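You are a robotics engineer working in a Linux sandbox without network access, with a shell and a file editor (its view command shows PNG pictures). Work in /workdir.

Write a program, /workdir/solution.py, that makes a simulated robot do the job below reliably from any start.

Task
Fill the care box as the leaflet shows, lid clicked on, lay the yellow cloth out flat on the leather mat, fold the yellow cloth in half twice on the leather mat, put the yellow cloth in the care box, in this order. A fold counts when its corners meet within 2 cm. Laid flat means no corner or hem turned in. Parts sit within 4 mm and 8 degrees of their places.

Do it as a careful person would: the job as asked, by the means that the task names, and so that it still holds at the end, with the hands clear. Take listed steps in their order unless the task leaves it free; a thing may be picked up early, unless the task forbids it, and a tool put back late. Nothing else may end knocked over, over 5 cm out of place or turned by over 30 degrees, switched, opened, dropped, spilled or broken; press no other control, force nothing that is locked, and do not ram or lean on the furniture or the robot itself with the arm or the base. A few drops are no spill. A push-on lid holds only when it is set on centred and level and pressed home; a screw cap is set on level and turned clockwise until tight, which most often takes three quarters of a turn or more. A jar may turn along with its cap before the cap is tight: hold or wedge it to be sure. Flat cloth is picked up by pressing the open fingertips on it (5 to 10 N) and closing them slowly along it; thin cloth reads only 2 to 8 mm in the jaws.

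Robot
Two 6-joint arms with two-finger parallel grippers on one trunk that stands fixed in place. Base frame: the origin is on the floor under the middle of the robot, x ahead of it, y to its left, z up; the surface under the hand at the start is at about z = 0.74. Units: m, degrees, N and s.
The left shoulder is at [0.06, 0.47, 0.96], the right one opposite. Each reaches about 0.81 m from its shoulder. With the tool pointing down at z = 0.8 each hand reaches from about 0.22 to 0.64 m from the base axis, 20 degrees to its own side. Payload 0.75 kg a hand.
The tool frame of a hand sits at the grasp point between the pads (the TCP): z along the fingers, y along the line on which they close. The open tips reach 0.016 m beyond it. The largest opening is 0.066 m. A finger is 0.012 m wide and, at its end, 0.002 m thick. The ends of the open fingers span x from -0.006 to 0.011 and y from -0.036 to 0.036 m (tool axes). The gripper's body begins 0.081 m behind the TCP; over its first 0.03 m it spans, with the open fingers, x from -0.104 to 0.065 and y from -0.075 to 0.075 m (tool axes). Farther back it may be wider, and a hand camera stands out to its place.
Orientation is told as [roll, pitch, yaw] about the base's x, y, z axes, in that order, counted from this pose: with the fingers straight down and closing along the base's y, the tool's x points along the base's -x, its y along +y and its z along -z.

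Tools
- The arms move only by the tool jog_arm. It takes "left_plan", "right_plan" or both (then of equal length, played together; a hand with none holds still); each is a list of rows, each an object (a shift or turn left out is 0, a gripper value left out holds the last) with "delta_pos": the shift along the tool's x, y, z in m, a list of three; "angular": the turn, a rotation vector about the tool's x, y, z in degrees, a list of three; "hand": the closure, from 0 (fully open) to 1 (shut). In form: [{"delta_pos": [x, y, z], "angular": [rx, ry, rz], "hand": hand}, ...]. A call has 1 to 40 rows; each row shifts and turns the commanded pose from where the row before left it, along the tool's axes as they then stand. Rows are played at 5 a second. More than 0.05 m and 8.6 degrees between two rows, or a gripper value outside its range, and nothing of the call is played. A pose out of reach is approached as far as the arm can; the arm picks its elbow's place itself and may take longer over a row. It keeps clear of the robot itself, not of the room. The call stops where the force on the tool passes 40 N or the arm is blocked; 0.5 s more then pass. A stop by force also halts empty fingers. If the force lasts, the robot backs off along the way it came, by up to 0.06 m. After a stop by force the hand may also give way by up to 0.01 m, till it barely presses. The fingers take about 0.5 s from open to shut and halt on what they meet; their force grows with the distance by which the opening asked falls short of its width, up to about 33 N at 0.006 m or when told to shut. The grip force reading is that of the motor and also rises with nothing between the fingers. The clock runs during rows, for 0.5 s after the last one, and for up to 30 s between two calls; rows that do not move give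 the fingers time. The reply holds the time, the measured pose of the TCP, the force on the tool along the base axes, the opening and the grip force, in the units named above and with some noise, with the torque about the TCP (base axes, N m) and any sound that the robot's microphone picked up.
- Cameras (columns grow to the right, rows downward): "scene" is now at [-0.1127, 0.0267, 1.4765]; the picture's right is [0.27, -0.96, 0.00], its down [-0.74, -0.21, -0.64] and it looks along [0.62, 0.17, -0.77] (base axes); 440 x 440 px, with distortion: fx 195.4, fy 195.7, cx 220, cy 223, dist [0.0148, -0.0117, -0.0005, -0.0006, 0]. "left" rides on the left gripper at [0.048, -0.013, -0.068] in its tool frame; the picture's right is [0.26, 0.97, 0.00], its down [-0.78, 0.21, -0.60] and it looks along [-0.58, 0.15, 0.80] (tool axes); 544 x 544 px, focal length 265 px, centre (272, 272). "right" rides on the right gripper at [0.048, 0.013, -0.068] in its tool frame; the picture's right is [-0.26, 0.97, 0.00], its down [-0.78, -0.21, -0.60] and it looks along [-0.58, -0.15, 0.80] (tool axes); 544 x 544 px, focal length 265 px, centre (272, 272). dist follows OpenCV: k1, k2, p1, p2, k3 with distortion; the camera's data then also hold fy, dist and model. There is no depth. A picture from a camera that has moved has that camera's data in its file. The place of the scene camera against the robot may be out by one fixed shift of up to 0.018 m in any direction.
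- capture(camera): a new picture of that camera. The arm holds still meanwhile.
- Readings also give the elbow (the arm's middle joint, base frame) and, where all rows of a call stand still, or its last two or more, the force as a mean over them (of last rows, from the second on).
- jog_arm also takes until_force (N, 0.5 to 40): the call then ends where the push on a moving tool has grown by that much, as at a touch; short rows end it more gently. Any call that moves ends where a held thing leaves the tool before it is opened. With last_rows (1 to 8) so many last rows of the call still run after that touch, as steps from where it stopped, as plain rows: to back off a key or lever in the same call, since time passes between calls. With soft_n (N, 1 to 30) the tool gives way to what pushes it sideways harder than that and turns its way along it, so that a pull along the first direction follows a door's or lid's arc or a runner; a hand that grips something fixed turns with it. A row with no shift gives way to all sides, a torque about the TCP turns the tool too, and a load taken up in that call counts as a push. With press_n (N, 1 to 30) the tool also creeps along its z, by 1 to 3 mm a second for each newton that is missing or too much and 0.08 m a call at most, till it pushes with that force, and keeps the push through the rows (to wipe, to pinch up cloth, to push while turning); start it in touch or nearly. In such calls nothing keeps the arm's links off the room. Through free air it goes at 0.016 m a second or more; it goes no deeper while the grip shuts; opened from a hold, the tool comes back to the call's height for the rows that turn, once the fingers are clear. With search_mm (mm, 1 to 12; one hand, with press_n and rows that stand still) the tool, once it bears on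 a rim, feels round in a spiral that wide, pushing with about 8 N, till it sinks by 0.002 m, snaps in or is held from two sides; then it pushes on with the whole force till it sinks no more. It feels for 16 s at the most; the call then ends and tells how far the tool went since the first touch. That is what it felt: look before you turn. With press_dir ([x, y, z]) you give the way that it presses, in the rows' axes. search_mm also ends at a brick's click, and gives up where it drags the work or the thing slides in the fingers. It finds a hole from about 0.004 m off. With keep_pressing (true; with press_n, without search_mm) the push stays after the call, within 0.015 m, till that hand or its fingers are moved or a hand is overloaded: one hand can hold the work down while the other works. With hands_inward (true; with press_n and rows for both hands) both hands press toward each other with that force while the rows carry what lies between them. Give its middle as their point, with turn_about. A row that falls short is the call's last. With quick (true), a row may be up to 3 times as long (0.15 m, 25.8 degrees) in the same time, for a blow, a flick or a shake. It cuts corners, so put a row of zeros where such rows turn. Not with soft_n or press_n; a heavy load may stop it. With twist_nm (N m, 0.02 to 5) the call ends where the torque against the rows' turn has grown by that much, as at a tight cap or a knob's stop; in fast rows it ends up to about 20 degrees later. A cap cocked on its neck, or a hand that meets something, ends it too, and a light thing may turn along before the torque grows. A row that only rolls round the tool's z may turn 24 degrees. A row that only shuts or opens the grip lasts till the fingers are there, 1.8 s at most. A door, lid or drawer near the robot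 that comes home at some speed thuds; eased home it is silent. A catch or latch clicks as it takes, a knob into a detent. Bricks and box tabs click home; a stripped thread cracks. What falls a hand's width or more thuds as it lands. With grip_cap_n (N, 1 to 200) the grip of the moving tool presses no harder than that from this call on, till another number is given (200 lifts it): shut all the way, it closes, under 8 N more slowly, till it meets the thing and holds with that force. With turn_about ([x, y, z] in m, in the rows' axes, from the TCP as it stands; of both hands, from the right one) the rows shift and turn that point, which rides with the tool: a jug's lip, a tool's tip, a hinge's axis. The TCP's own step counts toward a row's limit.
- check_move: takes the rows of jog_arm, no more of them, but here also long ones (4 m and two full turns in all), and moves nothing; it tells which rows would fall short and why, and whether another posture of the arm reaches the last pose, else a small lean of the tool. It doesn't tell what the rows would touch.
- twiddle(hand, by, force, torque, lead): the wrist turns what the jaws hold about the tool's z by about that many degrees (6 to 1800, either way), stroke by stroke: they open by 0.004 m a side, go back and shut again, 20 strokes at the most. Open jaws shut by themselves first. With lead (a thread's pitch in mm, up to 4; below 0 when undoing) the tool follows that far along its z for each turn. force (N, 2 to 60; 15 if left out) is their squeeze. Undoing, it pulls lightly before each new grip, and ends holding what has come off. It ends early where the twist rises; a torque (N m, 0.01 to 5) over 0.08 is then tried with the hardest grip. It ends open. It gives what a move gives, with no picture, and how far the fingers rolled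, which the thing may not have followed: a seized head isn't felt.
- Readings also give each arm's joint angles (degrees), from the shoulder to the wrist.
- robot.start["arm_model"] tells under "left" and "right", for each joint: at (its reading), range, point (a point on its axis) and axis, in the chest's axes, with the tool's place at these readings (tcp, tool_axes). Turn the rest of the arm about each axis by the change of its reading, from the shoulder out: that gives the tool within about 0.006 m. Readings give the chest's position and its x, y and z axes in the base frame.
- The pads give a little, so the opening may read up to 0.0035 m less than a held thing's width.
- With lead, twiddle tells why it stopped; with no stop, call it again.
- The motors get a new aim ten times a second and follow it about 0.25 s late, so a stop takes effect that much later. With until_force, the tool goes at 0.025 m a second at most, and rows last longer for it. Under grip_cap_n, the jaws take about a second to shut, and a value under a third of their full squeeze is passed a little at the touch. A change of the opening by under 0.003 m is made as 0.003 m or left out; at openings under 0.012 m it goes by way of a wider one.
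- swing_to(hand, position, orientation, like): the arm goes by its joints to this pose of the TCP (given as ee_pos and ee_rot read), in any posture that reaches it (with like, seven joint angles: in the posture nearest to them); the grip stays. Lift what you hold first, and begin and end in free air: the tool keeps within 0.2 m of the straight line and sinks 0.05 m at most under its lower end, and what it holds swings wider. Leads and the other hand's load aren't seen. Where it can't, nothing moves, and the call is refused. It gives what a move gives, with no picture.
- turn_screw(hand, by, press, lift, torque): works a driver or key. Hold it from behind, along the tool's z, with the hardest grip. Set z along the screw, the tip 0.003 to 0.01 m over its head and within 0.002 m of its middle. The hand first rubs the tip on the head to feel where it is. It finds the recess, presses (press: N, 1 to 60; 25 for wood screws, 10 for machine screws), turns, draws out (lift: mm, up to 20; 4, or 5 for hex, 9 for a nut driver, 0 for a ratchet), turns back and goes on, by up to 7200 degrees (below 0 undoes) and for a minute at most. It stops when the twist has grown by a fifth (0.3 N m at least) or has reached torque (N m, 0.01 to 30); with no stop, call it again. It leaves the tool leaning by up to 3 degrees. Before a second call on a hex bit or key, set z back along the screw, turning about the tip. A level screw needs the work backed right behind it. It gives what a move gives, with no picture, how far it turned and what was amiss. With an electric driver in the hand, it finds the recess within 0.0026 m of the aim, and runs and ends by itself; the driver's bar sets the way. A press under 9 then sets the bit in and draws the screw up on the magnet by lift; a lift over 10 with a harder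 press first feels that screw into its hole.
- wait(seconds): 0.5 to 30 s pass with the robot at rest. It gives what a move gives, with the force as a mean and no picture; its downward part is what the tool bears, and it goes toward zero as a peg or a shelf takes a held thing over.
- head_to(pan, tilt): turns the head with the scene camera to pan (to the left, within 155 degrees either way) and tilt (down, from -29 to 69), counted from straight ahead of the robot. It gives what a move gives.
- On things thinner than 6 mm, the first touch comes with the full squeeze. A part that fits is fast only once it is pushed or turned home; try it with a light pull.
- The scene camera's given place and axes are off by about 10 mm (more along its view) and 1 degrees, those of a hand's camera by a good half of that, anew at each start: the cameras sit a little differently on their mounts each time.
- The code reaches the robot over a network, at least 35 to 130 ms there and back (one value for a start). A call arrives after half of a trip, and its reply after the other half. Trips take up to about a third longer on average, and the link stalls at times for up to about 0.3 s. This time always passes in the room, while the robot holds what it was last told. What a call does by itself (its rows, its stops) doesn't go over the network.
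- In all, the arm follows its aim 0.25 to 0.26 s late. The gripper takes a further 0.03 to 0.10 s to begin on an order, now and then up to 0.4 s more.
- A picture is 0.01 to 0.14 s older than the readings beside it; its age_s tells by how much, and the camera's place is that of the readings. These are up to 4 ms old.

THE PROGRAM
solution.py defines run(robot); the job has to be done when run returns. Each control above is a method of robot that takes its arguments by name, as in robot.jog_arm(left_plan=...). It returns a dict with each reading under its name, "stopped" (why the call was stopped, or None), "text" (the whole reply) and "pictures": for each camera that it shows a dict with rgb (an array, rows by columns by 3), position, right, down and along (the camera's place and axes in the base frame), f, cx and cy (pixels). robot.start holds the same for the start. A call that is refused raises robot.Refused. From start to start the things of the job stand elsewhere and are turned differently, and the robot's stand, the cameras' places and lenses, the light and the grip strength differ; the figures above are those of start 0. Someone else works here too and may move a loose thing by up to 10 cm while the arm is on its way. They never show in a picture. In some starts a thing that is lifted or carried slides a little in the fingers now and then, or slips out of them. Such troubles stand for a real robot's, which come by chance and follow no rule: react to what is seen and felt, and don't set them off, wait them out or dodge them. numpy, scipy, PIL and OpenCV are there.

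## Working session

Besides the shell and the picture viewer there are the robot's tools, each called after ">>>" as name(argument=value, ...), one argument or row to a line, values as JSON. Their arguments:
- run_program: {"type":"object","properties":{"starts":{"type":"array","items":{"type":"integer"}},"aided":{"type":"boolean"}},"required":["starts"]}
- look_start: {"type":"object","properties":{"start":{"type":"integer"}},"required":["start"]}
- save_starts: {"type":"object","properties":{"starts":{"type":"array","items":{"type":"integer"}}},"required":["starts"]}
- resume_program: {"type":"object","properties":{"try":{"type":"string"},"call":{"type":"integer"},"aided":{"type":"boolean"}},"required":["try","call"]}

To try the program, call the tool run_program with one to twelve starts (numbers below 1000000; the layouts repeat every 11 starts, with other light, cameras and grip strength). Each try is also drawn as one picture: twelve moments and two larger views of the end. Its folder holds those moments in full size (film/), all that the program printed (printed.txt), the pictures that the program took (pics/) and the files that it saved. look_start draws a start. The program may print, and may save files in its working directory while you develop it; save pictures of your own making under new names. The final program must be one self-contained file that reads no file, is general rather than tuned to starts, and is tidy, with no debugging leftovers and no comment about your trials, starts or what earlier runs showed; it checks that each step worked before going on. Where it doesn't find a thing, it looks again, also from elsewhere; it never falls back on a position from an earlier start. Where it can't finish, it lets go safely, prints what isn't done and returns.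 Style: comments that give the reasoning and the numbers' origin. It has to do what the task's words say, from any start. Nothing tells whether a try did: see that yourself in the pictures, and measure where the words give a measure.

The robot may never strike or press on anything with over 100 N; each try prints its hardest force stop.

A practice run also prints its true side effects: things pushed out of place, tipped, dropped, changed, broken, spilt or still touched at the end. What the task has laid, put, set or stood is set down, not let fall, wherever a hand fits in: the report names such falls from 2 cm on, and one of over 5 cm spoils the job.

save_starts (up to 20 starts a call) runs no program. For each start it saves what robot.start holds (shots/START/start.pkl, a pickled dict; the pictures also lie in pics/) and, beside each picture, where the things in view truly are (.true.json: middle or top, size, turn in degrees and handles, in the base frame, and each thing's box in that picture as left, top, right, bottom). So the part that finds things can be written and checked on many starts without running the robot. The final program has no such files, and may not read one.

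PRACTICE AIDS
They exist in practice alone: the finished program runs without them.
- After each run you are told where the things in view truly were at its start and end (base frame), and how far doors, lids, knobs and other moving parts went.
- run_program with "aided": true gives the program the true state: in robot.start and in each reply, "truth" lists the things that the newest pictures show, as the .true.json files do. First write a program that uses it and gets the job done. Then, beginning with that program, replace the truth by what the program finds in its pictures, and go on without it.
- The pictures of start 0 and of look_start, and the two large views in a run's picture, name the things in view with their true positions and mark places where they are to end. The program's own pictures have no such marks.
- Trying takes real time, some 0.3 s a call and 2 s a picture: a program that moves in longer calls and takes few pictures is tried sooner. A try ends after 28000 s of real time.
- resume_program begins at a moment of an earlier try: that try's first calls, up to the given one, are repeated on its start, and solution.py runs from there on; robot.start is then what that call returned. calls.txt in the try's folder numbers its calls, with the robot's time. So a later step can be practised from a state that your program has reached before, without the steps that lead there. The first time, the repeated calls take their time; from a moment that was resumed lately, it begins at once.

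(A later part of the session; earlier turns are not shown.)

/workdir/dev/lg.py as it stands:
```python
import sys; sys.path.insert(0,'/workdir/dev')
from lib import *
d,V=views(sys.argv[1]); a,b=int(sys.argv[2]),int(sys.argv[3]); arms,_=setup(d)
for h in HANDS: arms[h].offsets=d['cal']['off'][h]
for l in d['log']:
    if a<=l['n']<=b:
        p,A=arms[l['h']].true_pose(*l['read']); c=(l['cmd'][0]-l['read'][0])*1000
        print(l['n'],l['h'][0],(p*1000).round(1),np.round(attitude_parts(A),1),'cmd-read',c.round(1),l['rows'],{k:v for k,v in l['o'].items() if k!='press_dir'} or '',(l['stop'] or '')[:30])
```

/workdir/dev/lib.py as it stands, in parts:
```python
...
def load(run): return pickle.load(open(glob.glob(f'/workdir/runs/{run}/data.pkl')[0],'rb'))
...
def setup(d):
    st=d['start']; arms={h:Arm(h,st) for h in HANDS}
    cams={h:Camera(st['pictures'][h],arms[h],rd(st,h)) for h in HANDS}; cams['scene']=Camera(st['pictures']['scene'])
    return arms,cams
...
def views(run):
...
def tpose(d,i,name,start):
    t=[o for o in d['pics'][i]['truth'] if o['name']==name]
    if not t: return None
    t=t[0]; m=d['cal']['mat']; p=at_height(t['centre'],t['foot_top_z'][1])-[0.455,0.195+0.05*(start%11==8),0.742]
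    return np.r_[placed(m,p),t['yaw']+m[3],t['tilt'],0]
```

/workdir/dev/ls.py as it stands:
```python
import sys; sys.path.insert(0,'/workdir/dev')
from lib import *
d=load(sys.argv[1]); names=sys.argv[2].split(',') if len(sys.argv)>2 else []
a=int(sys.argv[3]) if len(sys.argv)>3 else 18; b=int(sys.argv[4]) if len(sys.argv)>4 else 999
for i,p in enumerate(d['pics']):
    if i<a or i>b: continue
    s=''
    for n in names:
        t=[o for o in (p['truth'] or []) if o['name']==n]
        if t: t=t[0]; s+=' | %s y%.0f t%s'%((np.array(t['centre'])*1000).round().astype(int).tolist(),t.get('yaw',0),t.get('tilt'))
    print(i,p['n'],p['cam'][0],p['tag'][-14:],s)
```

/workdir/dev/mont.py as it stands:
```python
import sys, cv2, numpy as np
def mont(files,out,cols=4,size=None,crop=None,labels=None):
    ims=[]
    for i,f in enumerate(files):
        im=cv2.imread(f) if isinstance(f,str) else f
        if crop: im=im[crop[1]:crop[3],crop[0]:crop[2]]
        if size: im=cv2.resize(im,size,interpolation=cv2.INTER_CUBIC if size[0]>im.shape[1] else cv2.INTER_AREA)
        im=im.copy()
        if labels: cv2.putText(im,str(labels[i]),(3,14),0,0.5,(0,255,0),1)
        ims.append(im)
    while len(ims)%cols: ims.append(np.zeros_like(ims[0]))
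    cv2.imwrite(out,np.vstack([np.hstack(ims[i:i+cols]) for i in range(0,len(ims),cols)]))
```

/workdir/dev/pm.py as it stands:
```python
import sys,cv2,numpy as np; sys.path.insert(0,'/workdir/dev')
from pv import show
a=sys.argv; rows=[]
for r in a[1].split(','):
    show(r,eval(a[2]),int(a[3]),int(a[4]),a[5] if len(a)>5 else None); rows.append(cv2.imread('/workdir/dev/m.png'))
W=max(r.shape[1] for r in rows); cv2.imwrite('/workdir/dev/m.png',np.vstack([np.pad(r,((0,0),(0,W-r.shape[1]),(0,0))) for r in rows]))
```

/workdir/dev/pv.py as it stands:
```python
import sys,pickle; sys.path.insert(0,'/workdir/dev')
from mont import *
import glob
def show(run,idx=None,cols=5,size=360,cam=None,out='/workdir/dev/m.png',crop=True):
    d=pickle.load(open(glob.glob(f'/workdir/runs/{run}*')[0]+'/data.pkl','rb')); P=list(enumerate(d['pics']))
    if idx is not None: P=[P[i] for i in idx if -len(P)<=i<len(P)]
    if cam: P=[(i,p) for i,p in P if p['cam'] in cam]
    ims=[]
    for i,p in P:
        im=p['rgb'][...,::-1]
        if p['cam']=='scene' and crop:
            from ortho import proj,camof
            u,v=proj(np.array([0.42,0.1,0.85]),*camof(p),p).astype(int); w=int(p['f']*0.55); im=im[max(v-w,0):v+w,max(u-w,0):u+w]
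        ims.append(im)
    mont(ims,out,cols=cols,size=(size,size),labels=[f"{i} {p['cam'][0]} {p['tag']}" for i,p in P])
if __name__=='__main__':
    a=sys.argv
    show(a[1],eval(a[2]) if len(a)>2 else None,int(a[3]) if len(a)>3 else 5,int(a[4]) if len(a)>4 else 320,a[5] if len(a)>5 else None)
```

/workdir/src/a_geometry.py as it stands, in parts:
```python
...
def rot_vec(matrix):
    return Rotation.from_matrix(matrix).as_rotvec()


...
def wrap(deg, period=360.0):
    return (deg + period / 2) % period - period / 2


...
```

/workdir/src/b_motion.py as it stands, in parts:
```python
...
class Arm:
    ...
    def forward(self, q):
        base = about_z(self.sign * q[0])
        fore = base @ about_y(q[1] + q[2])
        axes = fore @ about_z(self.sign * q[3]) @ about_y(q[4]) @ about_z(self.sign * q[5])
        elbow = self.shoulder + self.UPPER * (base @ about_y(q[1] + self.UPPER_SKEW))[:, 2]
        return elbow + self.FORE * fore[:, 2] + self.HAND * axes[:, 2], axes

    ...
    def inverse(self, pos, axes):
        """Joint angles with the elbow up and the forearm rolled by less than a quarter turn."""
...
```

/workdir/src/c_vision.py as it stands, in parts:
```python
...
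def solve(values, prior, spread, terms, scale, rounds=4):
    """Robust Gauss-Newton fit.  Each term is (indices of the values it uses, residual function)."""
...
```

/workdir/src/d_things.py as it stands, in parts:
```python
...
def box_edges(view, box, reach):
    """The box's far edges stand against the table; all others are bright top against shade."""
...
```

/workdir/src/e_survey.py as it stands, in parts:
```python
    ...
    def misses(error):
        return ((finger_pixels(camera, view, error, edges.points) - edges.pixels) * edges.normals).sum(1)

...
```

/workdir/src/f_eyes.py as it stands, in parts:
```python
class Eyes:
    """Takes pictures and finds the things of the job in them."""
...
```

>>> run_program(
  starts=[7,8,9,3,2,1],
  aided=true,
)

```text
start 7: the program crashed; ended at 624 s after 475 calls; force stops 6, the hardest at 52 N; side effects: none; picture: runs/055_start7/film.png
truly, at the start (base frame, m): care box middle [0.454, 0.416, 0.753], turned 59.0 degrees; polish tin middle [0.493, -0.046, 0.759], turned -85.0 degrees; polish brush middle [0.628, -0.075, 0.757], turned -74.0 degrees; polish tin lid middle [0.661, 0.113, 0.747], turned 31.0 degrees; yellow cloth middle [0.389, -0.132, 0.758], its own corners [[0.358, -0.022, 0.741], [0.364, -0.124, 0.741], [0.49, -0.229, 0.741], [0.319, -0.151, 0.741]], 24% lying open; leather mat top [0.455, 0.195, 0.742], turned -90.0 degrees; care box top [0.486, 0.397, 0.747], turned 59.0 degrees; drip pan middle [0.315, -0.26, 0.745], turned -90.0 degrees; drip pan middle [0.41, -0.26, 0.745], turned -90.0 degrees; drip pan middle [0.315, -0.355, 0.745], turned -90.0 degrees; drip pan middle [0.41, -0.355, 0.745], turned -90.0 degrees; drip pan middle [0.5, -0.307, 0.745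], turned -90.0 degrees
truly, at the end (base frame, m): care box middle [0.441, 0.503, 0.751], turned -90.0 degrees; polish tin middle [0.549, 0.571, 0.773], turned -34.0 degrees; polish brush middle [0.628, -0.075, 0.757], turned -74.0 degrees; polish tin lid middle [0.554, 0.573, 0.787], turned 53.0 degrees; yellow cloth middle [0.389, -0.132, 0.758], its own corners [[0.358, -0.022, 0.741], [0.364, -0.124, 0.741], [0.49, -0.229, 0.741], [0.319, -0.151, 0.741]], 24% lying open; leather mat top [0.455, 0.195, 0.742], turned -90.0 degrees; care box top [0.404, 0.503, 0.745], turned -90.0 degrees; drip pan middle [0.411, -0.357, 0.745], turned -90.0 degrees; drip pan middle [0.41, -0.26, 0.745], turned -90.0 degrees; drip pan middle [0.5, -0.308, 0.745], turned -91.0 degrees; drip pan middle [0.315, -0.355, 0.745], turned -90.0 degrees; drip pan middle [0.315, -0.26, 0.745], turned -90.0 degrees; short candle arm middle [0.585, -0.32, 0.767], turned -90.0 degrees; candlestick foot middle [0.49, -0.595, 0.819], turned -90.0 degrees; long candle arm middle [0.31, -0.595, 0.769], turned -90.0 degrees; flat offcut middle [0.265, 0.752, 0.888], turned -173.0 degrees
   held [-3.7  0.1 -1.2] [ 0. -0. -1.] 0.84 [-0.2  0.5  0.1 -0. ]
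   in? [ 4.6 -0.3 15.6] None
   held [-4.2  0.2 -1. ] [ 0. -1. -3.] 0.9 [-1.8  0.4 -0.5  0.4]
   in? [ 3.2 -1.1  0.5] None
   check tin [ 0.6  3.5 -0.6] [269.7   0.5  -1.6] 0.94
IN tin 150
   held [-3.9  0.4 -7.1] [-0.  0. -1.] 0.69 [ 0.1  3.2 -0.2  0. ]
   in? [ 3.3 -2.5 -2. ] stopped in row 5 (left hand): it sank and bears again, or is held from two sides; the commanded pose is now the measured one
HEARD 212 snap
   check lid [ 5.  -0.5  8.3] [270.    0.1   1.6] 0.41
   held [-4.1  0.7 -6.1] [ 0. -1.  1.] 0.78 [-1.9 -0.3 -0.1  0.2]
   in? [ 4.2 -0.6 -5.8] None
   held [-6.3  0.  -1.4] [-0. -0.  1.] 0.71 [-9.5 -1.4 -0.2  0.3]
   in? [ 2.7  0.6 -7.3] stopped in row 5 (left hand): it sank and bears again, or is held from two sides; the commanded pose is now the measured one
the lid slipped; trying again
STOP 321 in row 1 (right hand): the force on the tool passed its limit at 52 N (the reading
the fingers came down on the lid; trying again
STOP 368 in row 1 (right hand): the force on the tool passed its limit at 45 N (the reading
STOP 371 in row 1 (right hand): the force on the tool passed its limit at 48 N (the reading
the lid was not gripped; trying again
STOP 418 in row 1 (right hand): the force on the tool passed its limit at 40 N (the reading
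the fingers came down on the lid; trying again
STOP 467 in row 1 (right hand): the force on the tool passed its limit at 42 N (the reading
STOP 469 in row 1 (right hand): the force on the tool passed its limit at 50 N (the reading
the lid was not gripped; trying again
Traceback (most recent call last):
  File "/workdir/dev/ex.py", line 64, in run
    try: go(x)
         ~~^^^
  File "/workdir/dev/t_kit.py", line 6, in go
    k.fill(part); print('IN',part.name,x.r.n)
    ~~~~~~^^^^^^
  File "/workdir/src/h_kit.py", line 353, in fill
    raise Trouble(f"the {part.name} is not in its place")
lib.Trouble: the lid is not in its place

start 8: the program crashed; ended at 331 s after 295 calls; force stops 0; side effects: none; picture: runs/055_start8/film.png
truly, at the start (base frame, m): care box middle [0.537, 0.444, 0.753], turned -9.0 degrees; polish tin middle [0.483, -0.009, 0.759], turned 81.0 degrees; polish brush middle [0.625, 0.081, 0.759], turned 124.0 degrees; polish tin lid middle [0.615, -0.061, 0.745], turned -85.0 degrees; yellow cloth middle [0.389, -0.082, 0.758], its own corners [[0.358, 0.028, 0.741], [0.364, -0.074, 0.741], [0.49, -0.179, 0.741], [0.319, -0.101, 0.741]], 24% lying open; leather mat top [0.455, 0.245, 0.742], turned -90.0 degrees; care box top [0.531, 0.408, 0.747], turned -9.0 degrees; drip pan middle [0.315, -0.21, 0.745], turned -90.0 degrees; drip pan middle [0.41, -0.21, 0.745], turned -90.0 degrees; care kit leaflet middle [0.805, 0.309, 0.873], turned -87.0 degrees; drip pan middle [0.315, -0.305, 0.745], turned -90.0 degrees; drip pan middle [0.41, -0.305, 0.745], turned -90.0 degrees
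truly, at the end (base frame, m): care box middle [0.459, 0.552, 0.751], turned -92.0 degrees; polish tin middle [0.411, 0.121, 0.761], turned 35.0 degrees; polish brush middle [0.625, 0.081, 0.759], turned 124.0 degrees; polish tin lid middle [0.615, -0.061, 0.745], turned -85.0 degrees; yellow cloth middle [0.389, -0.082, 0.758], its own corners [[0.358, 0.028, 0.741], [0.364, -0.074, 0.741], [0.49, -0.179, 0.741], [0.319, -0.101, 0.741]], 24% lying open; leather mat top [0.455, 0.245, 0.742], turned -90.0 degrees; care box top [0.422, 0.553, 0.745], turned -92.0 degrees; long candle arm middle [0.31, -0.545, 0.769], turned -90.0 degrees; drip pan middle [0.41, -0.21, 0.745], turned -90.0 degrees; drip pan middle [0.315, -0.305, 0.745], turned -90.0 degrees; drip pan middle [0.315, -0.21, 0.745], turned -90.0 degrees; drip pan middle [0.41, -0.305, 0.745], turned -90.0 degrees; candlestick foot middle [0.49, -0.545, 0.819], turned -90.0 degrees; drip pan middle [0.5, -0.257, 0.745], turned -90.0 degrees; care kit leaflet middle [0.805, 0.309, 0.873], turned -87.0 degrees; short candle arm middle [0.585, -0.27, 0.767], turned -90.0 degrees
the tin was not gripped; trying again
the tin was not gripped; trying again
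the tin was not gripped; trying again
the tin was not gripped; trying again
   held [ 8.4  0.  10.5] [ 0. -0. -2.] 0.9 [ 0.1  0.9 -0.5 -0.2]
the tin did not go in; trying again
the tin was not gripped; trying again
Traceback (most recent call last):
  File "/workdir/dev/ex.py", line 64, in run
    try: go(x)
         ~~^^^
  File "/workdir/dev/t_kit.py", line 6, in go
    k.fill(part); print('IN',part.name,x.r.n)
    ~~~~~~^^^^^^
  File "/workdir/src/h_kit.py", line 353, in fill
    raise Trouble(f"the {part.name} is not in its place")
lib.Trouble: the tin is not in its place

start 9: the program crashed; ended at 575 s after 434 calls; force stops 7, the hardest at 53 N; side effects: none; picture: runs/055_start9/film.png
truly, at the start (base frame, m): care box middle [0.414, 0.419, 0.753], turned 177.0 degrees; polish tin middle [0.59, -0.036, 0.759], turned -91.0 degrees; polish brush middle [0.645, -0.203, 0.757], turned -90.0 degrees; polish tin lid middle [0.522, -0.143, 0.745], turned 49.0 degrees; yellow cloth middle [0.389, -0.132, 0.758], its own corners [[0.358, -0.022, 0.741], [0.364, -0.124, 0.741], [0.49, -0.229, 0.741], [0.319, -0.151, 0.741]], 24% lying open; leather mat top [0.455, 0.195, 0.742], turned -90.0 degrees; care box top [0.416, 0.456, 0.746], turned 177.0 degrees; long candle arm middle [0.31, -0.595, 0.769], turned -90.0 degrees; candlestick foot middle [0.49, -0.595, 0.819], turned -90.0 degrees; care kit leaflet middle [0.771, 0.144, 0.873], turned -89.0 degrees; drip pan middle [0.41, -0.355, 0.745], turned -90.0 degrees; drip pan middle [0.315, -0.355, 0.745], turned -90.0 degrees
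truly, at the end (base frame, m): care box middle [0.454, 0.506, 0.751], turned -92.0 degrees; polish tin middle [0.563, 0.569, 0.775], turned -52.0 degrees; polish brush middle [0.645, -0.203, 0.757], turned -90.0 degrees; polish tin lid middle [0.573, 0.569, 0.787], turned 97.0 degrees; yellow cloth middle [0.389, -0.132, 0.758], its own corners [[0.358, -0.022, 0.741], [0.364, -0.124, 0.741], [0.49, -0.229, 0.741], [0.319, -0.151, 0.741]], 24% lying open; leather mat top [0.455, 0.195, 0.742], turned -90.0 degrees; care box top [0.417, 0.507, 0.745], turned -92.0 degrees; drip pan middle [0.41, -0.357, 0.745], turned -90.0 degrees; drip pan middle [0.41, -0.26, 0.745], turned -90.0 degrees; drip pan middle [0.501, -0.309, 0.745], turned -90.0 degrees; drip pan middle [0.315, -0.355, 0.745], turned -90.0 degrees; drip pan middle [0.315, -0.26, 0.745], turned -90.0 degrees; short candle arm middle [0.585, -0.32, 0.767], turned -90.0 degrees; candlestick foot middle [0.49, -0.595, 0.819], turned -90.0 degrees; long candle arm middle [0.31, -0.595, 0.769], turned -90.0 degrees; flat offcut middle [0.265, 0.752, 0.888], turned -173.0 degrees
STOP 68 in row 3 (left hand): the force on the tool passed its limit at 45 N (the readings
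   held [-4.6  0.1 -1.3] [ 0.  0. -0.] 0.9 [-0.1  0.5 -0.7 -0.1]
   in? [ 1.7 -1.4  1.6] stopped in row 5 (left hand): it sank and bears again, or is held from two sides; the commanded pose is now the measured one
   check tin [1.6 1.9 0.9] [269.4  -0.1  -0. ] 0.96
IN tin 155
   held [-4.2  0.4 -6.5] [ 0. -1.  1.] 0.87 [-0.   6.1 -0.2 -0.1]
   in? [2.2 1.7 8.1] None
   held [-3.9  0.3 -6.6] [ 0. -0.  2.] 0.89 [ 0.9 -5.2 -0.3 -0. ]
   in? [ 2.4  0.1 -7.4] stopped in row 5 (left hand): it sank and bears again, or is held from two sides; the commanded pose is now the measured one
   held [-3.8  0.5  1.9] [ 0. -0.  4.] 0.85 [-0.1  0.1 -0.1 -0. ]
   in? [ 1.7  0.6 -3.9] None
HEARD 250 snap
   check lid [ 0.5  2.9 10.4] [263.8  -0.4   0.9] 0.42
   held [-4.9  0.6 -3. ] [-0. -1. -0.] 0.77 [-1.3  0.  -0.8  0. ]
   in? [ 6.3  1.4 -8.5] stopped in row 5 (left hand): it sank and bears again, or is held from two sides; the commanded pose is now the measured one
the lid slipped; trying again
STOP 309 in row 1 (right hand): the force on the tool passed its limit at 40 N (the reading
the fingers came down on the lid; trying again
STOP 333 in row 1 (right hand): the force on the tool passed its limit at 42 N (the reading
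STOP 335 in row 1 (right hand): the force on the tool passed its limit at 43 N (the reading
the lid was not gripped; trying again
STOP 397 in row 1 (right hand): the force on the tool passed its limit at 43 N (the reading
the fingers came down on the lid; trying again
STOP 426 in row 1 (right hand): the force on the tool passed its limit at 52 N (the reading
STOP 428 in row 1 (right hand): the force on the tool passed its limit at 53 N (the reading
the lid was not gripped; trying again
Traceback (most recent call last):
  File "/workdir/dev/ex.py", line 64, in run
    try: go(x)
         ~~^^^
  File "/workdir/dev/t_kit.py", line 6, in go
    k.fill(part); print('IN',part.name,x.r.n)
    ~~~~~~^^^^^^
  File "/workdir/src/h_kit.py", line 353, in fill
    raise Trouble(f"the {part.name} is not in its place")
lib.Trouble: the lid is not in its place

start 3: the program crashed; ended at 913 s after 675 calls; force stops 0; side effects: none; picture: runs/055_start3/film.png
truly, at the start (base frame, m): care box middle [0.387, 0.442, 0.752], turned -178.0 degrees; polish tin middle [0.661, 0.179, 0.76], turned -9.0 degrees; polish brush middle [0.559, -0.066, 0.757], turned -2.0 degrees; polish tin lid middle [0.614, -0.151, 0.745], turned 100.0 degrees; yellow cloth middle [0.389, -0.132, 0.758], its own corners [[0.358, -0.022, 0.741], [0.364, -0.124, 0.741], [0.49, -0.228, 0.741], [0.319, -0.151, 0.741]], 24% lying open; leather mat top [0.455, 0.195, 0.742], turned -90.0 degrees; care box top [0.385, 0.479, 0.746], turned -178.0 degrees; drip pan middle [0.315, -0.26, 0.745], turned -90.0 degrees; drip pan middle [0.41, -0.26, 0.745], turned -90.0 degrees; drip pan middle [0.5, -0.307, 0.745], turned -90.0 degrees; drip pan middle [0.315, -0.355, 0.745], turned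 -90.0 degrees; drip pan middle [0.41, -0.355, 0.745], turned -90.0 degrees; care kit leaflet middle [0.812, 0.159, 0.873], turned -87.0 degrees; short candle arm middle [0.585, -0.32, 0.767], turned -90.0 degrees
truly, at the end (base frame, m): care box middle [0.452, 0.506, 0.751], turned -91.0 degrees; polish brush middle [0.416, 0.065, 0.759], turned -49.0 degrees; yellow cloth middle [0.389, -0.132, 0.758], its own corners [[0.358, -0.022, 0.741], [0.364, -0.124, 0.741], [0.49, -0.228, 0.741], [0.319, -0.151, 0.741]], 24% lying open; leather mat top [0.455, 0.195, 0.742], turned -90.0 degrees; care box top [0.415, 0.506, 0.745], turned -91.0 degrees; drip pan middle [0.41, -0.26, 0.745], turned -90.0 degrees; drip pan middle [0.315, -0.355, 0.745], turned -90.0 degrees; drip pan middle [0.41, -0.355, 0.745], turned -90.0 degrees; drip pan middle [0.315, -0.26, 0.745], turned -90.0 degrees; long candle arm middle [0.31, -0.595, 0.769], turned -90.0 degrees; drip pan middle [0.5, -0.307, 0.745], turned -90.0 degrees; care kit leaflet middle [0.812, 0.159, 0.873], turned -87.0 degrees; candlestick foot middle [0.49, -0.595, 0.819], turned -90.0 degrees; short candle arm middle [0.585, -0.32, 0.767], turned -90.0 degrees
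 again, or is held from two sides; the commanded pose is now the measured one
   check lid [ 0.2 -0.4 -1.3] [269.7   0.4  -0.2] 0.91
IN lid 307
   held [ 1.1  0.1 -4.9] [-0. -0.  0.] 0.88 [-0.2 -4.1  1.   0.1]
   in? [ 7.2  0.8 15.3] None
   held [ 1.9  0.1 -5. ] [0. 0. 1.] 0.87 [-0.9  6.3  1.8  0. ]
   in? [ 1.7 -2.2  4.8] None
   held [-0.   0.4 -8.6] [-0. -1.  4.] 0.63 True
the brush did not go in; trying again
   held [ 5.  -0.1 -2.1] [-0. -0.  0.] 0.84 [ 0.3  1.6 -0.5 -0. ]
   in? [ 7.8  1.7 17. ] None
   held [ 2.1 -0.  -4. ] [ 0. -0. -3.] 0.8 True
the brush did not go in; trying again
   held [ 1.6  0.1 -1.9] [-0.  0. -0.] 0.85 [-0.6  2.5  1.7 -0.1]
   in? [ 8.2  1.4 14.8] None
   held [ 0.9  0.1 -1.7] [-0. -0. -0.] 0.92 [-0.3 10.   0.8  0.3]
   in? [ 2.4 -2.4  8.5] stopped in row 5 (left hand): it sank and bears again, or is held from two sides; the commanded pose is now the measured one
   held [ 2.2  0.1 -1.9] [ 0. -0.  8.] 0.77 True
the brush did not go in; trying again
   held [ 6.  -0.1 -2.3] [0. 0. 1.] 0.83 [ 0.  -5.  -0.4  0. ]
   in? [ 6.6  0.4 17. ] None
   held [ 6.2  0.1 -2.8] [0. 0. 1.] 0.84 True
the brush did not go in; trying again
   held [ 3.4 -0.1 -0.2] [-0. -1. -0.] 0.83 [ 0.1  0.6 -0.4 -0. ]
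   in? [ 9.   0.7 17.3] None
   held [ 3.3 -0.1 -0.7] [ 0. -0. -0.] 0.75 [0.5 7.2 0.  0.2]
   in? [ 1.8 -3.2 10.9] stopped in row 5 (left hand): it sank and bears again, or is held from two sides; the commanded pose is now the measured one
   held [ 6.   0.1 -1.9] [ 0. -0.  9.] 0.74 [-0.9 -8.2  2.3  0.5]
   in? [ 3.4 -1.7  8.7] stopped in row 5 (left hand): it sank and bears again, or is held from two sides; the commanded pose is now the measured one
the brush did not go in; trying again
   held [ 2.4  0.  -1.1] [ 0. -0.  0.] 0.78 [ 0.1 -0.2 -0.6  0. ]
   in? [ 6.   1.4 16.8] None
   held [ 1.5  0.  -1. ] [ 0. -0. -0.] 0.89 True
the brush did not go in; trying again
Traceback (most recent call last):
  File "/workdir/dev/ex.py", line 64, in run
    try: go(x)
         ~~^^^
  File "/workdir/dev/t_kit.py", line 6, in go
    k.fill(part); print('IN',part.name,x.r.n)
    ~~~~~~^^^^^^
  File "/workdir/src/h_kit.py", line 353, in fill
    raise Trouble(f"the {part.name} is not in its place")
lib.Trouble: the brush is not in its place

start 2: the program ran to its end; ended at 607 s after 432 calls; force stops 0; side effects: none; picture: runs/055_start2/film.png
truly, at the start (base frame, m): care box middle [0.457, 0.382, 0.753], turned 84.0 degrees; polish tin middle [0.476, -0.088, 0.759], turned -104.0 degrees; polish brush middle [0.615, -0.075, 0.757], turned -3.0 degrees; polish tin lid middle [0.607, -0.167, 0.745], turned 68.0 degrees; yellow cloth middle [0.389, -0.132, 0.758], its own corners [[0.358, -0.022, 0.741], [0.364, -0.124, 0.741], [0.49, -0.229, 0.741], [0.319, -0.151, 0.741]], 24% lying open; leather mat top [0.455, 0.195, 0.742], turned -90.0 degrees; care box top [0.494, 0.378, 0.747], turned 84.0 degrees; drip pan middle [0.315, -0.26, 0.745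], turned -90.0 degrees; drip pan middle [0.41, -0.26, 0.745], turned -90.0 degrees; drip pan middle [0.5, -0.307, 0.745], turned -90.0 degrees; drip pan middle [0.315, -0.355, 0.745], turned -90.0 degrees; drip pan middle [0.41, -0.355, 0.745], turned -90.0 degrees; short candle arm middle [0.585, -0.32, 0.767], turned -90.0 degrees
truly, at the end (base frame, m): care box middle [0.442, 0.501, 0.751], turned -91.0 degrees; polish brush middle [0.546, 0.457, 0.762], turned 89.0 degrees; polish tin lid middle [0.549, 0.566, 0.78], turned 136.0 degrees; yellow cloth middle [0.389, -0.132, 0.758], its own corners [[0.358, -0.022, 0.741], [0.364, -0.124, 0.741], [0.49, -0.229, 0.741], [0.319, -0.151, 0.741]], 24% lying open; leather mat top [0.455, 0.195, 0.742], turned -90.0 degrees; care box top [0.405, 0.502, 0.745], turned -91.0 degrees; flat offcut middle [0.265, 0.752, 0.888], turned -173.0 degrees; drip pan middle [0.315, -0.355, 0.745], turned -90.0 degrees; drip pan middle [0.41, -0.355, 0.745], turned -90.0 degrees; long candle arm middle [0.31, -0.595, 0.769], turned -90.0 degrees; drip pan middle [0.315, -0.26, 0.745], turned -90.0 degrees; drip pan middle [0.41, -0.26, 0.745], turned -90.0 degrees; drip pan middle [0.5, -0.307, 0.745], turned -90.0 degrees; large forged hook middle [0.07, 0.73, 0.883], turned -172.0 degrees; candlestick foot middle [0.49, -0.595, 0.819], turned -90.0 degrees; short candle arm middle [0.585, -0.32, 0.767], turned -90.0 degrees
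   held [-4.1  0.1 -0.8] [-0. -0. -1.] 0.79 [ 0.5  9.2 -0.3 -0.1]
   in? [ 6.4  1.4 17.2] None
   held [-4.1  0.1 -0.2] [-0. -0. -0.] 0.88 [ 1.7 -8.7 -0.4 -0.1]
   in? [3.3 1.2 0.8] None
   check tin [-0.6  2.9  1.1] [269.1   0.1  -0.4] 0.97
IN tin 152
   held [-3.4  0.3 -7.1] [ 0. -0.  0.] 0.89 [ 0.5  0.2 -0.9 -0.1]
HEARD 214 snap
   in? [ 3.7  1.  -3.5] stopped in row 5 (left hand): it sank and bears again, or is held from two sides; the commanded pose is now the measured one
   check lid [-0.2  1.   3.5] [270.   -1.    2.8] 0.65
IN lid 220
   held [ 0.7 -0.3 -2.7] [ 0. -1. -3.] 0.72 [-1.2 -0.7  1.2  0.3]
   in? [ 8.   0.8 12. ] None
   held [-1.6 -0.3 -2. ] [ 0. -1. -7.] 0.76 True
the brush did not go in; trying again
   held [ 0.7 -0.2 -3. ] [ 0. -1. -3.] 0.78 True
the brush did not go in; trying again
   held [-0.7  0.6 -6.4] [-1. -1. -7.] 0.64 [-0.5  1.2  0.7 -0.2]
   in? [-3.3 -3.7 -4.7] stopped in row 5 (left hand): it sank and bears again, or is held from two sides; the commanded pose is now the measured one
   held [-1.2  0.1  0.5] [-0. -1. -7.] 0.88 [-4.3 -8.1 -0.7 -0.2]
   in? [-1.8 -0.7 10.4] stopped in row 5 (left hand): it sank and bears again, or is held from two sides; the commanded pose is now the measured one
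   held [-3.2  0.1  1.4] [ -0.  -1. -15.] 0.88 [-1.   5.4 -0.7  0.4]
the brush did not go in; trying again
   held [ 0.9 -0.2 -3. ] [-0. -1. -4.] 0.78 [-0.2  0.1  0.5  0.1]
   in? [ 3.2  2.  -3.6] None
   check brush [-0.5  2.7  2. ] [269.2   2.2   7.8] 0.9
IN brush 431

start 1: the program crashed; ended at 1029 s after 758 calls; force stops 0; side effects: none; picture: runs/055_start1/film.png
truly, at the start (base frame, m): care box middle [0.425, 0.459, 0.752], turned 81.0 degrees; polish tin middle [0.517, -0.023, 0.759], turned -69.0 degrees; polish brush middle [0.651, -0.134, 0.757], turned 77.0 degrees; polish tin lid middle [0.557, -0.11, 0.745], turned 173.0 degrees; yellow cloth middle [0.389, -0.132, 0.758], its own corners [[0.358, -0.022, 0.741], [0.364, -0.124, 0.741], [0.49, -0.229, 0.741], [0.319, -0.151, 0.741]], 24% lying open; leather mat top [0.455, 0.195, 0.742], turned -90.0 degrees; care box top [0.461, 0.453, 0.746], turned 81.0 degrees; drip pan middle [0.315, -0.26, 0.745], turned -90.0 degrees; drip pan middle [0.41, -0.26, 0.745], turned -90.0 degrees; drip pan middle [0.315, -0.355, 0.745], turned -90.0 degrees; drip pan middle [0.5, -0.307, 0.745], turned -90.0 degrees; drip pan middle [0.41, -0.355, 0.745], turned -90.0 degrees; short candle arm middle [0.585, -0.32, 0.767], turned -90.0 degrees
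truly, at the end (base frame, m): care box middle [0.46, 0.507, 0.751], turned -91.0 degrees; polish brush middle [0.409, 0.063, 0.759], turned 130.0 degrees; yellow cloth middle [0.389, -0.132, 0.758], its own corners [[0.358, -0.022, 0.741], [0.364, -0.124, 0.741], [0.49, -0.229, 0.741], [0.319, -0.151, 0.741]], 24% lying open; leather mat top [0.455, 0.195, 0.742], turned -90.0 degrees; care box top [0.423, 0.508, 0.745], turned -91.0 degrees; drip pan middle [0.315, -0.355, 0.745], turned -90.0 degrees; drip pan middle [0.41, -0.26, 0.745], turned -90.0 degrees; drip pan middle [0.41, -0.355, 0.745], turned -90.0 degrees; long candle arm middle [0.31, -0.595, 0.769], turned -90.0 degrees; drip pan middle [0.315, -0.26, 0.745], turned -90.0 degrees; drip pan middle [0.5, -0.307, 0.745], turned -90.0 degrees; candlestick foot middle [0.49, -0.595, 0.819], turned -90.0 degrees; short candle arm middle [0.585, -0.32, 0.767], turned -90.0 degrees; care kit leaflet middle [0.821, 0.238, 0.873], turned -90.0 degrees
 0.6  0.3 -0.2 -0.1]
   in? [-0.5 -1.   3. ] stopped in row 5 (left hand): it sank and bears again, or is held from two sides; the commanded pose is now the measured one
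   check tin [ 0.7 -0.   1.3] [269.6   0.3   0.1] 0.91
IN tin 294
   held [-4.1  0.2 -7.6] [-0.  1. -0.] 0.92 [ 0.2  0.  -0.3  0. ]
   in? [  3.8   1.  -12.7] stopped in row 5 (left hand): it sank and bears again, or is held from two sides; the commanded pose is now the measured one
the lid slipped; trying again
   held [-3.2  0.3 -3.8] [  0.  -0. -19.] 0.93 [ 0.7  0.  -0.3  0. ]
the lid did not go in; trying again
   held [-2.1  0.1 -7.2] [-0.  0. -0.] 0.91 [ 0.7  0.3 -0.3 -0. ]
HEARD 437 snap
   in? [ 1.2  1.7 -3.9] stopped in row 5 (left hand): it sank and bears again, or is held from two sides; the commanded pose is now the measured one
   check lid [-1.8  0.8 -0.9] [269.7   0.6  -0.1] 0.83
IN lid 443
   held [10.7 -0.3 -6.7] [-0.  0.  0.] 0.8 [ 0.2  0.8  0.1 -0. ]
   in? [ 5.   1.3 12.1] None
   held [ 8.  -0.4 -5.9] [-0. -1. -0.] 0.7 True
the brush did not go in; trying again
   held [  9.8   0.4 -10. ] [-1. -1. -2.] 0.66 [-0.1  3.9 -0.   0.3]
   in? [9.2 3.1 9.3] None
   held [ 7.6 -0.4 -6.6] [-0. -1. -1.] 0.84 [ 0.7 -3.3  1.3 -0.5]
   in? [ 6.1  1.3 11.9] None
   held [ 5.3 -0.4 -6.2] [ 0. -1. -2.] 0.62 [ 0.1 -0.2 -0.7  0.1]
   in? [ 7.4 -1.2 11.4] None
the brush did not go in; trying again
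   held [13.4  0.4 -9.3] [-1. -0.  1.] 0.58 True
the brush did not go in; trying again
   held [11.9  0.2 -9. ] [-1.  0. -2.] 0.57 [-0.4 -0.1  0.1  0.1]
   in? [7.7 3.  8.4] None
   held [10.4 -0.2 -5.4] [ 0. -1. -1.] 0.74 True
the brush did not go in; trying again
   held [ 9.4 -0.2 -5.2] [0. 0. 2.] 0.7 True
the brush did not go in; trying again
   held [ 8.1 -0.3 -6. ] [ 0.  0. -0.] 0.74 [ 0.1 -0.7  0.4 -0. ]
   in? [ 7.9  1.8 12.2] None
   held [ 5.2 -0.2 -5.1] [ 0.  0. -1.] 0.65 True
the brush slipped; trying again
Traceback (most recent call last):
  File "/workdir/dev/ex.py", line 64, in run
    try: go(x)
         ~~^^^
  File "/workdir/dev/t_kit.py", line 6, in go
    k.fill(part); print('IN',part.name,x.r.n)
    ~~~~~~^^^^^^
  File "/workdir/src/h_kit.py", line 353, in fill
    raise Trouble(f"the {part.name} is not in its place")
lib.Trouble: the brush is not in its place
```

```bash
cd /workdir && python3 dev/ls.py 055_start7 'care box,polish tin,polish tin lid' 28 38 | grep -v overview;  python3 dev/lg.py 055_start7 210 218; python3 dev/ls.py 055_start9 'care box,polish tin,polish tin lid' 34 42| grep -v overview; python3 dev/ls.py 055_start8 'polish tin' 22 34| grep -v overview; python3 dev/pm.py 055_start7 '[35,36]' 2 300; cp dev/m.png dev/m1.png; python3 dev/pm.py 055_start8 '[24,25,30]' 3 300; python3 -c "
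import cv2,numpy as np
cv2.imwrite('/workdir/dev/m.png',np.hstack([cv2.imread('/workdir/dev/'+n) for n in('m1.png','m.png')]))"
```

```text
28 150 l fill is_in  | [447, 504, 751] y-90 t0 | [552, 569, 764] y-26 t0 | [661, 113, 747] y31 t3
30 155 l  find_box look  | [447, 504, 751] y-90 t0 | [552, 569, 764] y-26 t0 | [661, 113, 747] y31 t3
33 161 l tch find hover  | [447, 504, 751] y-90 t0 | [552, 569, 764] y-26 t0 | [661, 113, 747] y31 t3
34 182 l tch find hover  | [447, 504, 751] y-90 t0 | [552, 569, 764] y-26 t0 | [402, 67, 747] y12 t0
35 198 l put_in line_up  | [447, 504, 751] y-90 t0 | [552, 569, 764] y-26 t0 | [553, 568, 799] y61 t1
36 218 l fill is_in  | [450, 505, 751] y-90 t0 | [556, 569, 764] y-23 t0 | [556, 569, 780] y63 t0
38 223 l  find_box look  | [450, 505, 751] y-90 t0 | [556, 569, 764] y-23 t0 | [556, 569, 780] y63 t0
210 l [565.8 575.7 807.5] [   0.1    0.4 -174.4] cmd-read [ 1.9 -0.8 -0.1] 1  
211 l [568.7 576.1 804.6] [ 0.1  0.4 13.1] cmd-read [-1.8 -1.5 -6.6] 2  
212 l [573.2 577.3 798. ] [-0.   2.1 13. ] cmd-read [-6.3 -3.   0.3] 12 {'press_n': 28} 
213 l [573.9 580.4 798.5] [0.2 2.3 9.8] cmd-read [-0.7 -3.1 -0.5] 1  
214 l [567.  574.4 833.8] [   0.1    0.2 -166.8] cmd-read [ 8.7  3.5 38.8] 4  
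215 l [566.5 574.2 834.7] [  -0.1    0.3 -154.9] cmd-read [ 9.2  3.7 37.9] 1 {'grip_cap_n': 200} 
216 l [562.8 572.5 827.8] [  -0.6    1.6 -158.5] cmd-read [ 1.7  2.2 19. ] 1  
217 l [561.8 572.3 826.2] [  -0.6    1.9 -158.5] cmd-read [ 2.7  2.5 20.5] 2  
34 166 r tch find hover  | [446, 502, 751] y-91 t0 | [552, 566, 764] y-25 t0 | [522, -143, 745] y49 t0
35 169 r tch find hover  | [446, 502, 751] y-91 t0 | [552, 566, 764] y-25 t0 | [522, -143, 745] y49 t0
36 196 l tch find hover  | [446, 502, 751] y-91 t0 | [552, 566, 764] y-25 t0 | [406, 68, 747] y71 t0
37 213 l put_in line_up  | [446, 502, 751] y-91 t0 | [552, 566, 764] y-25 t0 | [551, 565, 797] y119 t0
38 224 l put_in line_up  | [447, 502, 751] y-91 t0 | [553, 568, 764] y-24 t0 | [552, 574, 797] y119 t1
39 235 l put_in line_up  | [447, 503, 751] y-91 t0 | [553, 567, 764] y-24 t0 | [552, 567, 806] y119 t1
40 256 l fill is_in  | [452, 504, 751] y-91 t0 | [559, 568, 764] y-25 t0 | [559, 568, 780] y119 t0
42 261 l  find_box look  | [452, 504, 751] y-91 t0 | [559, 568, 764] y-25 t0 | [559, 568, 780] y119 t0
24 88 l tch find hover  | [483, -9, 759] y81 t0
26 112 l  find_box look  | [494, -19, 759] y83 t0
29 118 l tch find hover  | [494, -19, 759] y83 t0
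31 142 l  find_box look  | [505, -28, 759] y68 t0
34 148 l tch find hover  | [505, -28, 759] y68 t0
```

View /workdir/dev/m.png

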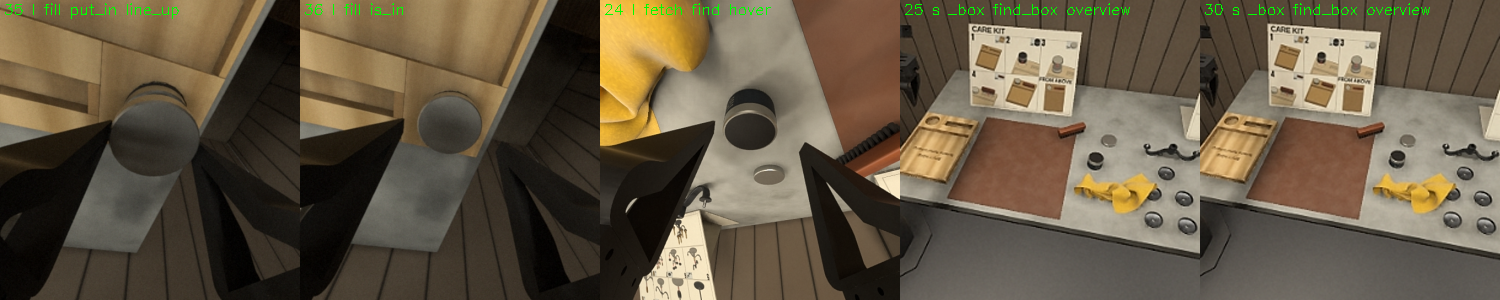

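```bash
cd /workdir && cat > dev/t_box.py <<'E'
import sys; sys.path.insert(0,'/workdir/dev')
from lib import *
rng=np.random.default_rng(0)
def old(e,view,box,reaches=(12,6,3),least=15):
    box=prior=np.array([*box[:2],e.mat[2]+BOX_HEIGHT-0.0015,box[3],0,0])
    for reach in reaches:
        edges=box_edges(view,box,reach)
        box=solve(box,prior,3*np.array([0.004,0.004,0.001,1,0.2,0.2]),[(range(6),lambda v:edges.misses(view,v))],0.2*reach)
    fits=abs(edges.misses(view,box))<1.2
    return (box,fits.sum(),fits.mean())
def multi(e,view,box):
    return max((old(e,view,box+[dx,dy,0,0,0,0],(6,3)) for dx in(0,-.004,.004) for dy in (0,-.004,.004)),key=lambda r:r[1])
R={'old':[],'multi':[]}
for r in sorted(glob.glob('runs/05[45]_start*')):
    d,V=views(r[5:]); st=int(r.split('start')[1]); e=Eyes.__new__(Eyes); e.mat=d['cal']['mat']
    idx=[i for i,p in enumerate(d['pics']) if 'line_up' in p['tag'] or 'is_in' in p['tag']]
    for i in idx[::2]:
        t=tpose(d,i,'care box',st)
        if t is None or abs(wrap(t[3]+90))>6: continue
        v=V(i); b0=np.r_[t[:4],0,0]+np.r_[rng.uniform(-.005,.005,2),0,rng.uniform(-1.5,1.5),0,0]
        for n,f in (('old',old),('multi',multi)):
            b,c,m=f(e,v,b0); R[n].append([*(b-t)[:3]*1000,b[3]-t[3],c,m,st,i,int(r[5:8])])
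for n in R:
    a=np.array(R[n]); bad=(np.hypot(*(a[:,:2]-np.median(a[:,:2],0)).T)>3.5); print(n,len(a),'bad',bad.sum(),'mean',a[~bad].mean(0)[:6],'sd',a[~bad].std(0)[:6]); print(a[bad].round(1)[:12])
E
time python3 dev/t_box.py; grep -h "press" runs/055_start7/calls.txt | head -3; python3 - <<'E'
import pickle
d=pickle.load(open('/workdir/runs/055_start7/data.pkl','rb')); print(d['start']['text'][:100] if 'text' in d['start'] else '')
E
```

```text
old 58 bad 4 mean [-0.371  0.808 -0.663  0.015 44.815  0.955] sd [ 0.891  1.174  1.293  0.374 22.002  0.048]
[[ 1.2  5.3  0.3  0.3 19.   1.   2.  26.  55. ]
 [-5.7  2.2 -0.4 -0.8  8.   1.   3.  28.  55. ]
 [-1.1 -2.7  1.8  0.5 19.   1.   3.  57.  55. ]
 [ 0.1  4.4 -0.1  0.  19.   1.   3.  69.  55. ]]
multi 58 bad 2 mean [-0.224  0.904 -0.798 -0.038 46.304  0.964] sd [ 0.783  1.172  1.285  0.333 20.678  0.042]
[[-1.1 -2.7  1.7  0.4 19.   1.   3.  57.  55. ]
 [-0.5  6.1  1.9  0.1 11.   1.   3.  77.  55. ]]
time: 0.0
left_ee_pos: [0.3462, 0.2337, 1.0242]
left_ee_rot: [0.6, 0.6, -0.2]
left_wrist_force: [0.4/workdir/dev/t_box.py:10: RuntimeWarning: Mean of empty slice.
  return (box,fits.sum(),fits.mean())
numpy/_core/_methods.py:144: RuntimeWarning: invalid value encountered in scalar divide
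  ret = ret.dtype.type(ret / rcount)

real	0m5.211s
user	0m4.904s
sys	0m0.382s
```

```bash
cd /workdir && cat > dev/t_k2.py <<'E'
import sys; sys.path.insert(0,'/workdir/dev')
from lib import *
for r in ('054_start6','054_start8','054_start15','055_start2'):
    d=load(r); arms,_=setup(d); L={(l['n'],l['h']):l for l in d['log']}; X=[];Y=[]
    firstpress=min(l['n'] for l in d['log'] if 'press_n' in l['o'])
    for p in d['pics']:
        h=p['cam']; l=L.get((p['n']-1,h))
        if l is None or p['n']>firstpress: continue
        a=arms[h]; q=a.inverse(*l['read']); dq=wrap(a.inverse(*l['cmd'])-q); pos,A=a.forward(q)
        J=np.array([np.r_[a.forward(q+0.01*e)[0]-pos,rot_vec(a.forward(q+0.01*e)[1]@A.T)]/np.radians(0.01) for e in np.eye(6)])
        X.append(dq); Y.append(J@np.r_[p['state'][h+'_wrist_force'],p['state'][h+'_ft_torque']])
    X=np.array(X);Y=np.array(Y)
    print(r,len(X),[ (np.polyfit(X[:,j],Y[:,j],1).round(2).tolist(),round(np.corrcoef(X[:,j],Y[:,j])[0,1],2)) for j in (0,1,2,4)])
E
python3 dev/t_k2.py; grep -rh "press_n" runs/055_start7/*.txt | head -2 | cut -c1-200; ls runs/055_start7
```

```text
054_start6 22 [([-0.25, -0.08], np.float64(-0.21)), ([-0.12, 0.3], np.float64(-0.15)), ([-1.57, 0.18], np.float64(-0.6)), ([0.93, 0.45], np.float64(0.29))]
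054_start8 37 [([-0.22, -0.02], np.float64(-0.14)), ([-0.09, 0.23], np.float64(-0.13)), ([-2.33, 0.05], np.float64(-0.78)), ([2.18, 0.33], np.float64(0.51))]
054_start15 26 [([-0.21, -0.02], np.float64(-0.21)), ([-0.41, 0.52], np.float64(-0.42)), ([-0.13, 0.94], np.float64(-0.04)), ([-1.28, 0.15], np.float64(-0.42))]
055_start2 21 [([-0.44, 0.08], np.float64(-0.27)), ([-0.16, 0.33], np.float64(-0.12)), ([-1.53, 0.9], np.float64(-0.34)), ([-1.08, 0.29], np.float64(-0.25))]
calls.txt
data.pkl
film
film.png
pics
printed.txt
solution.py
```

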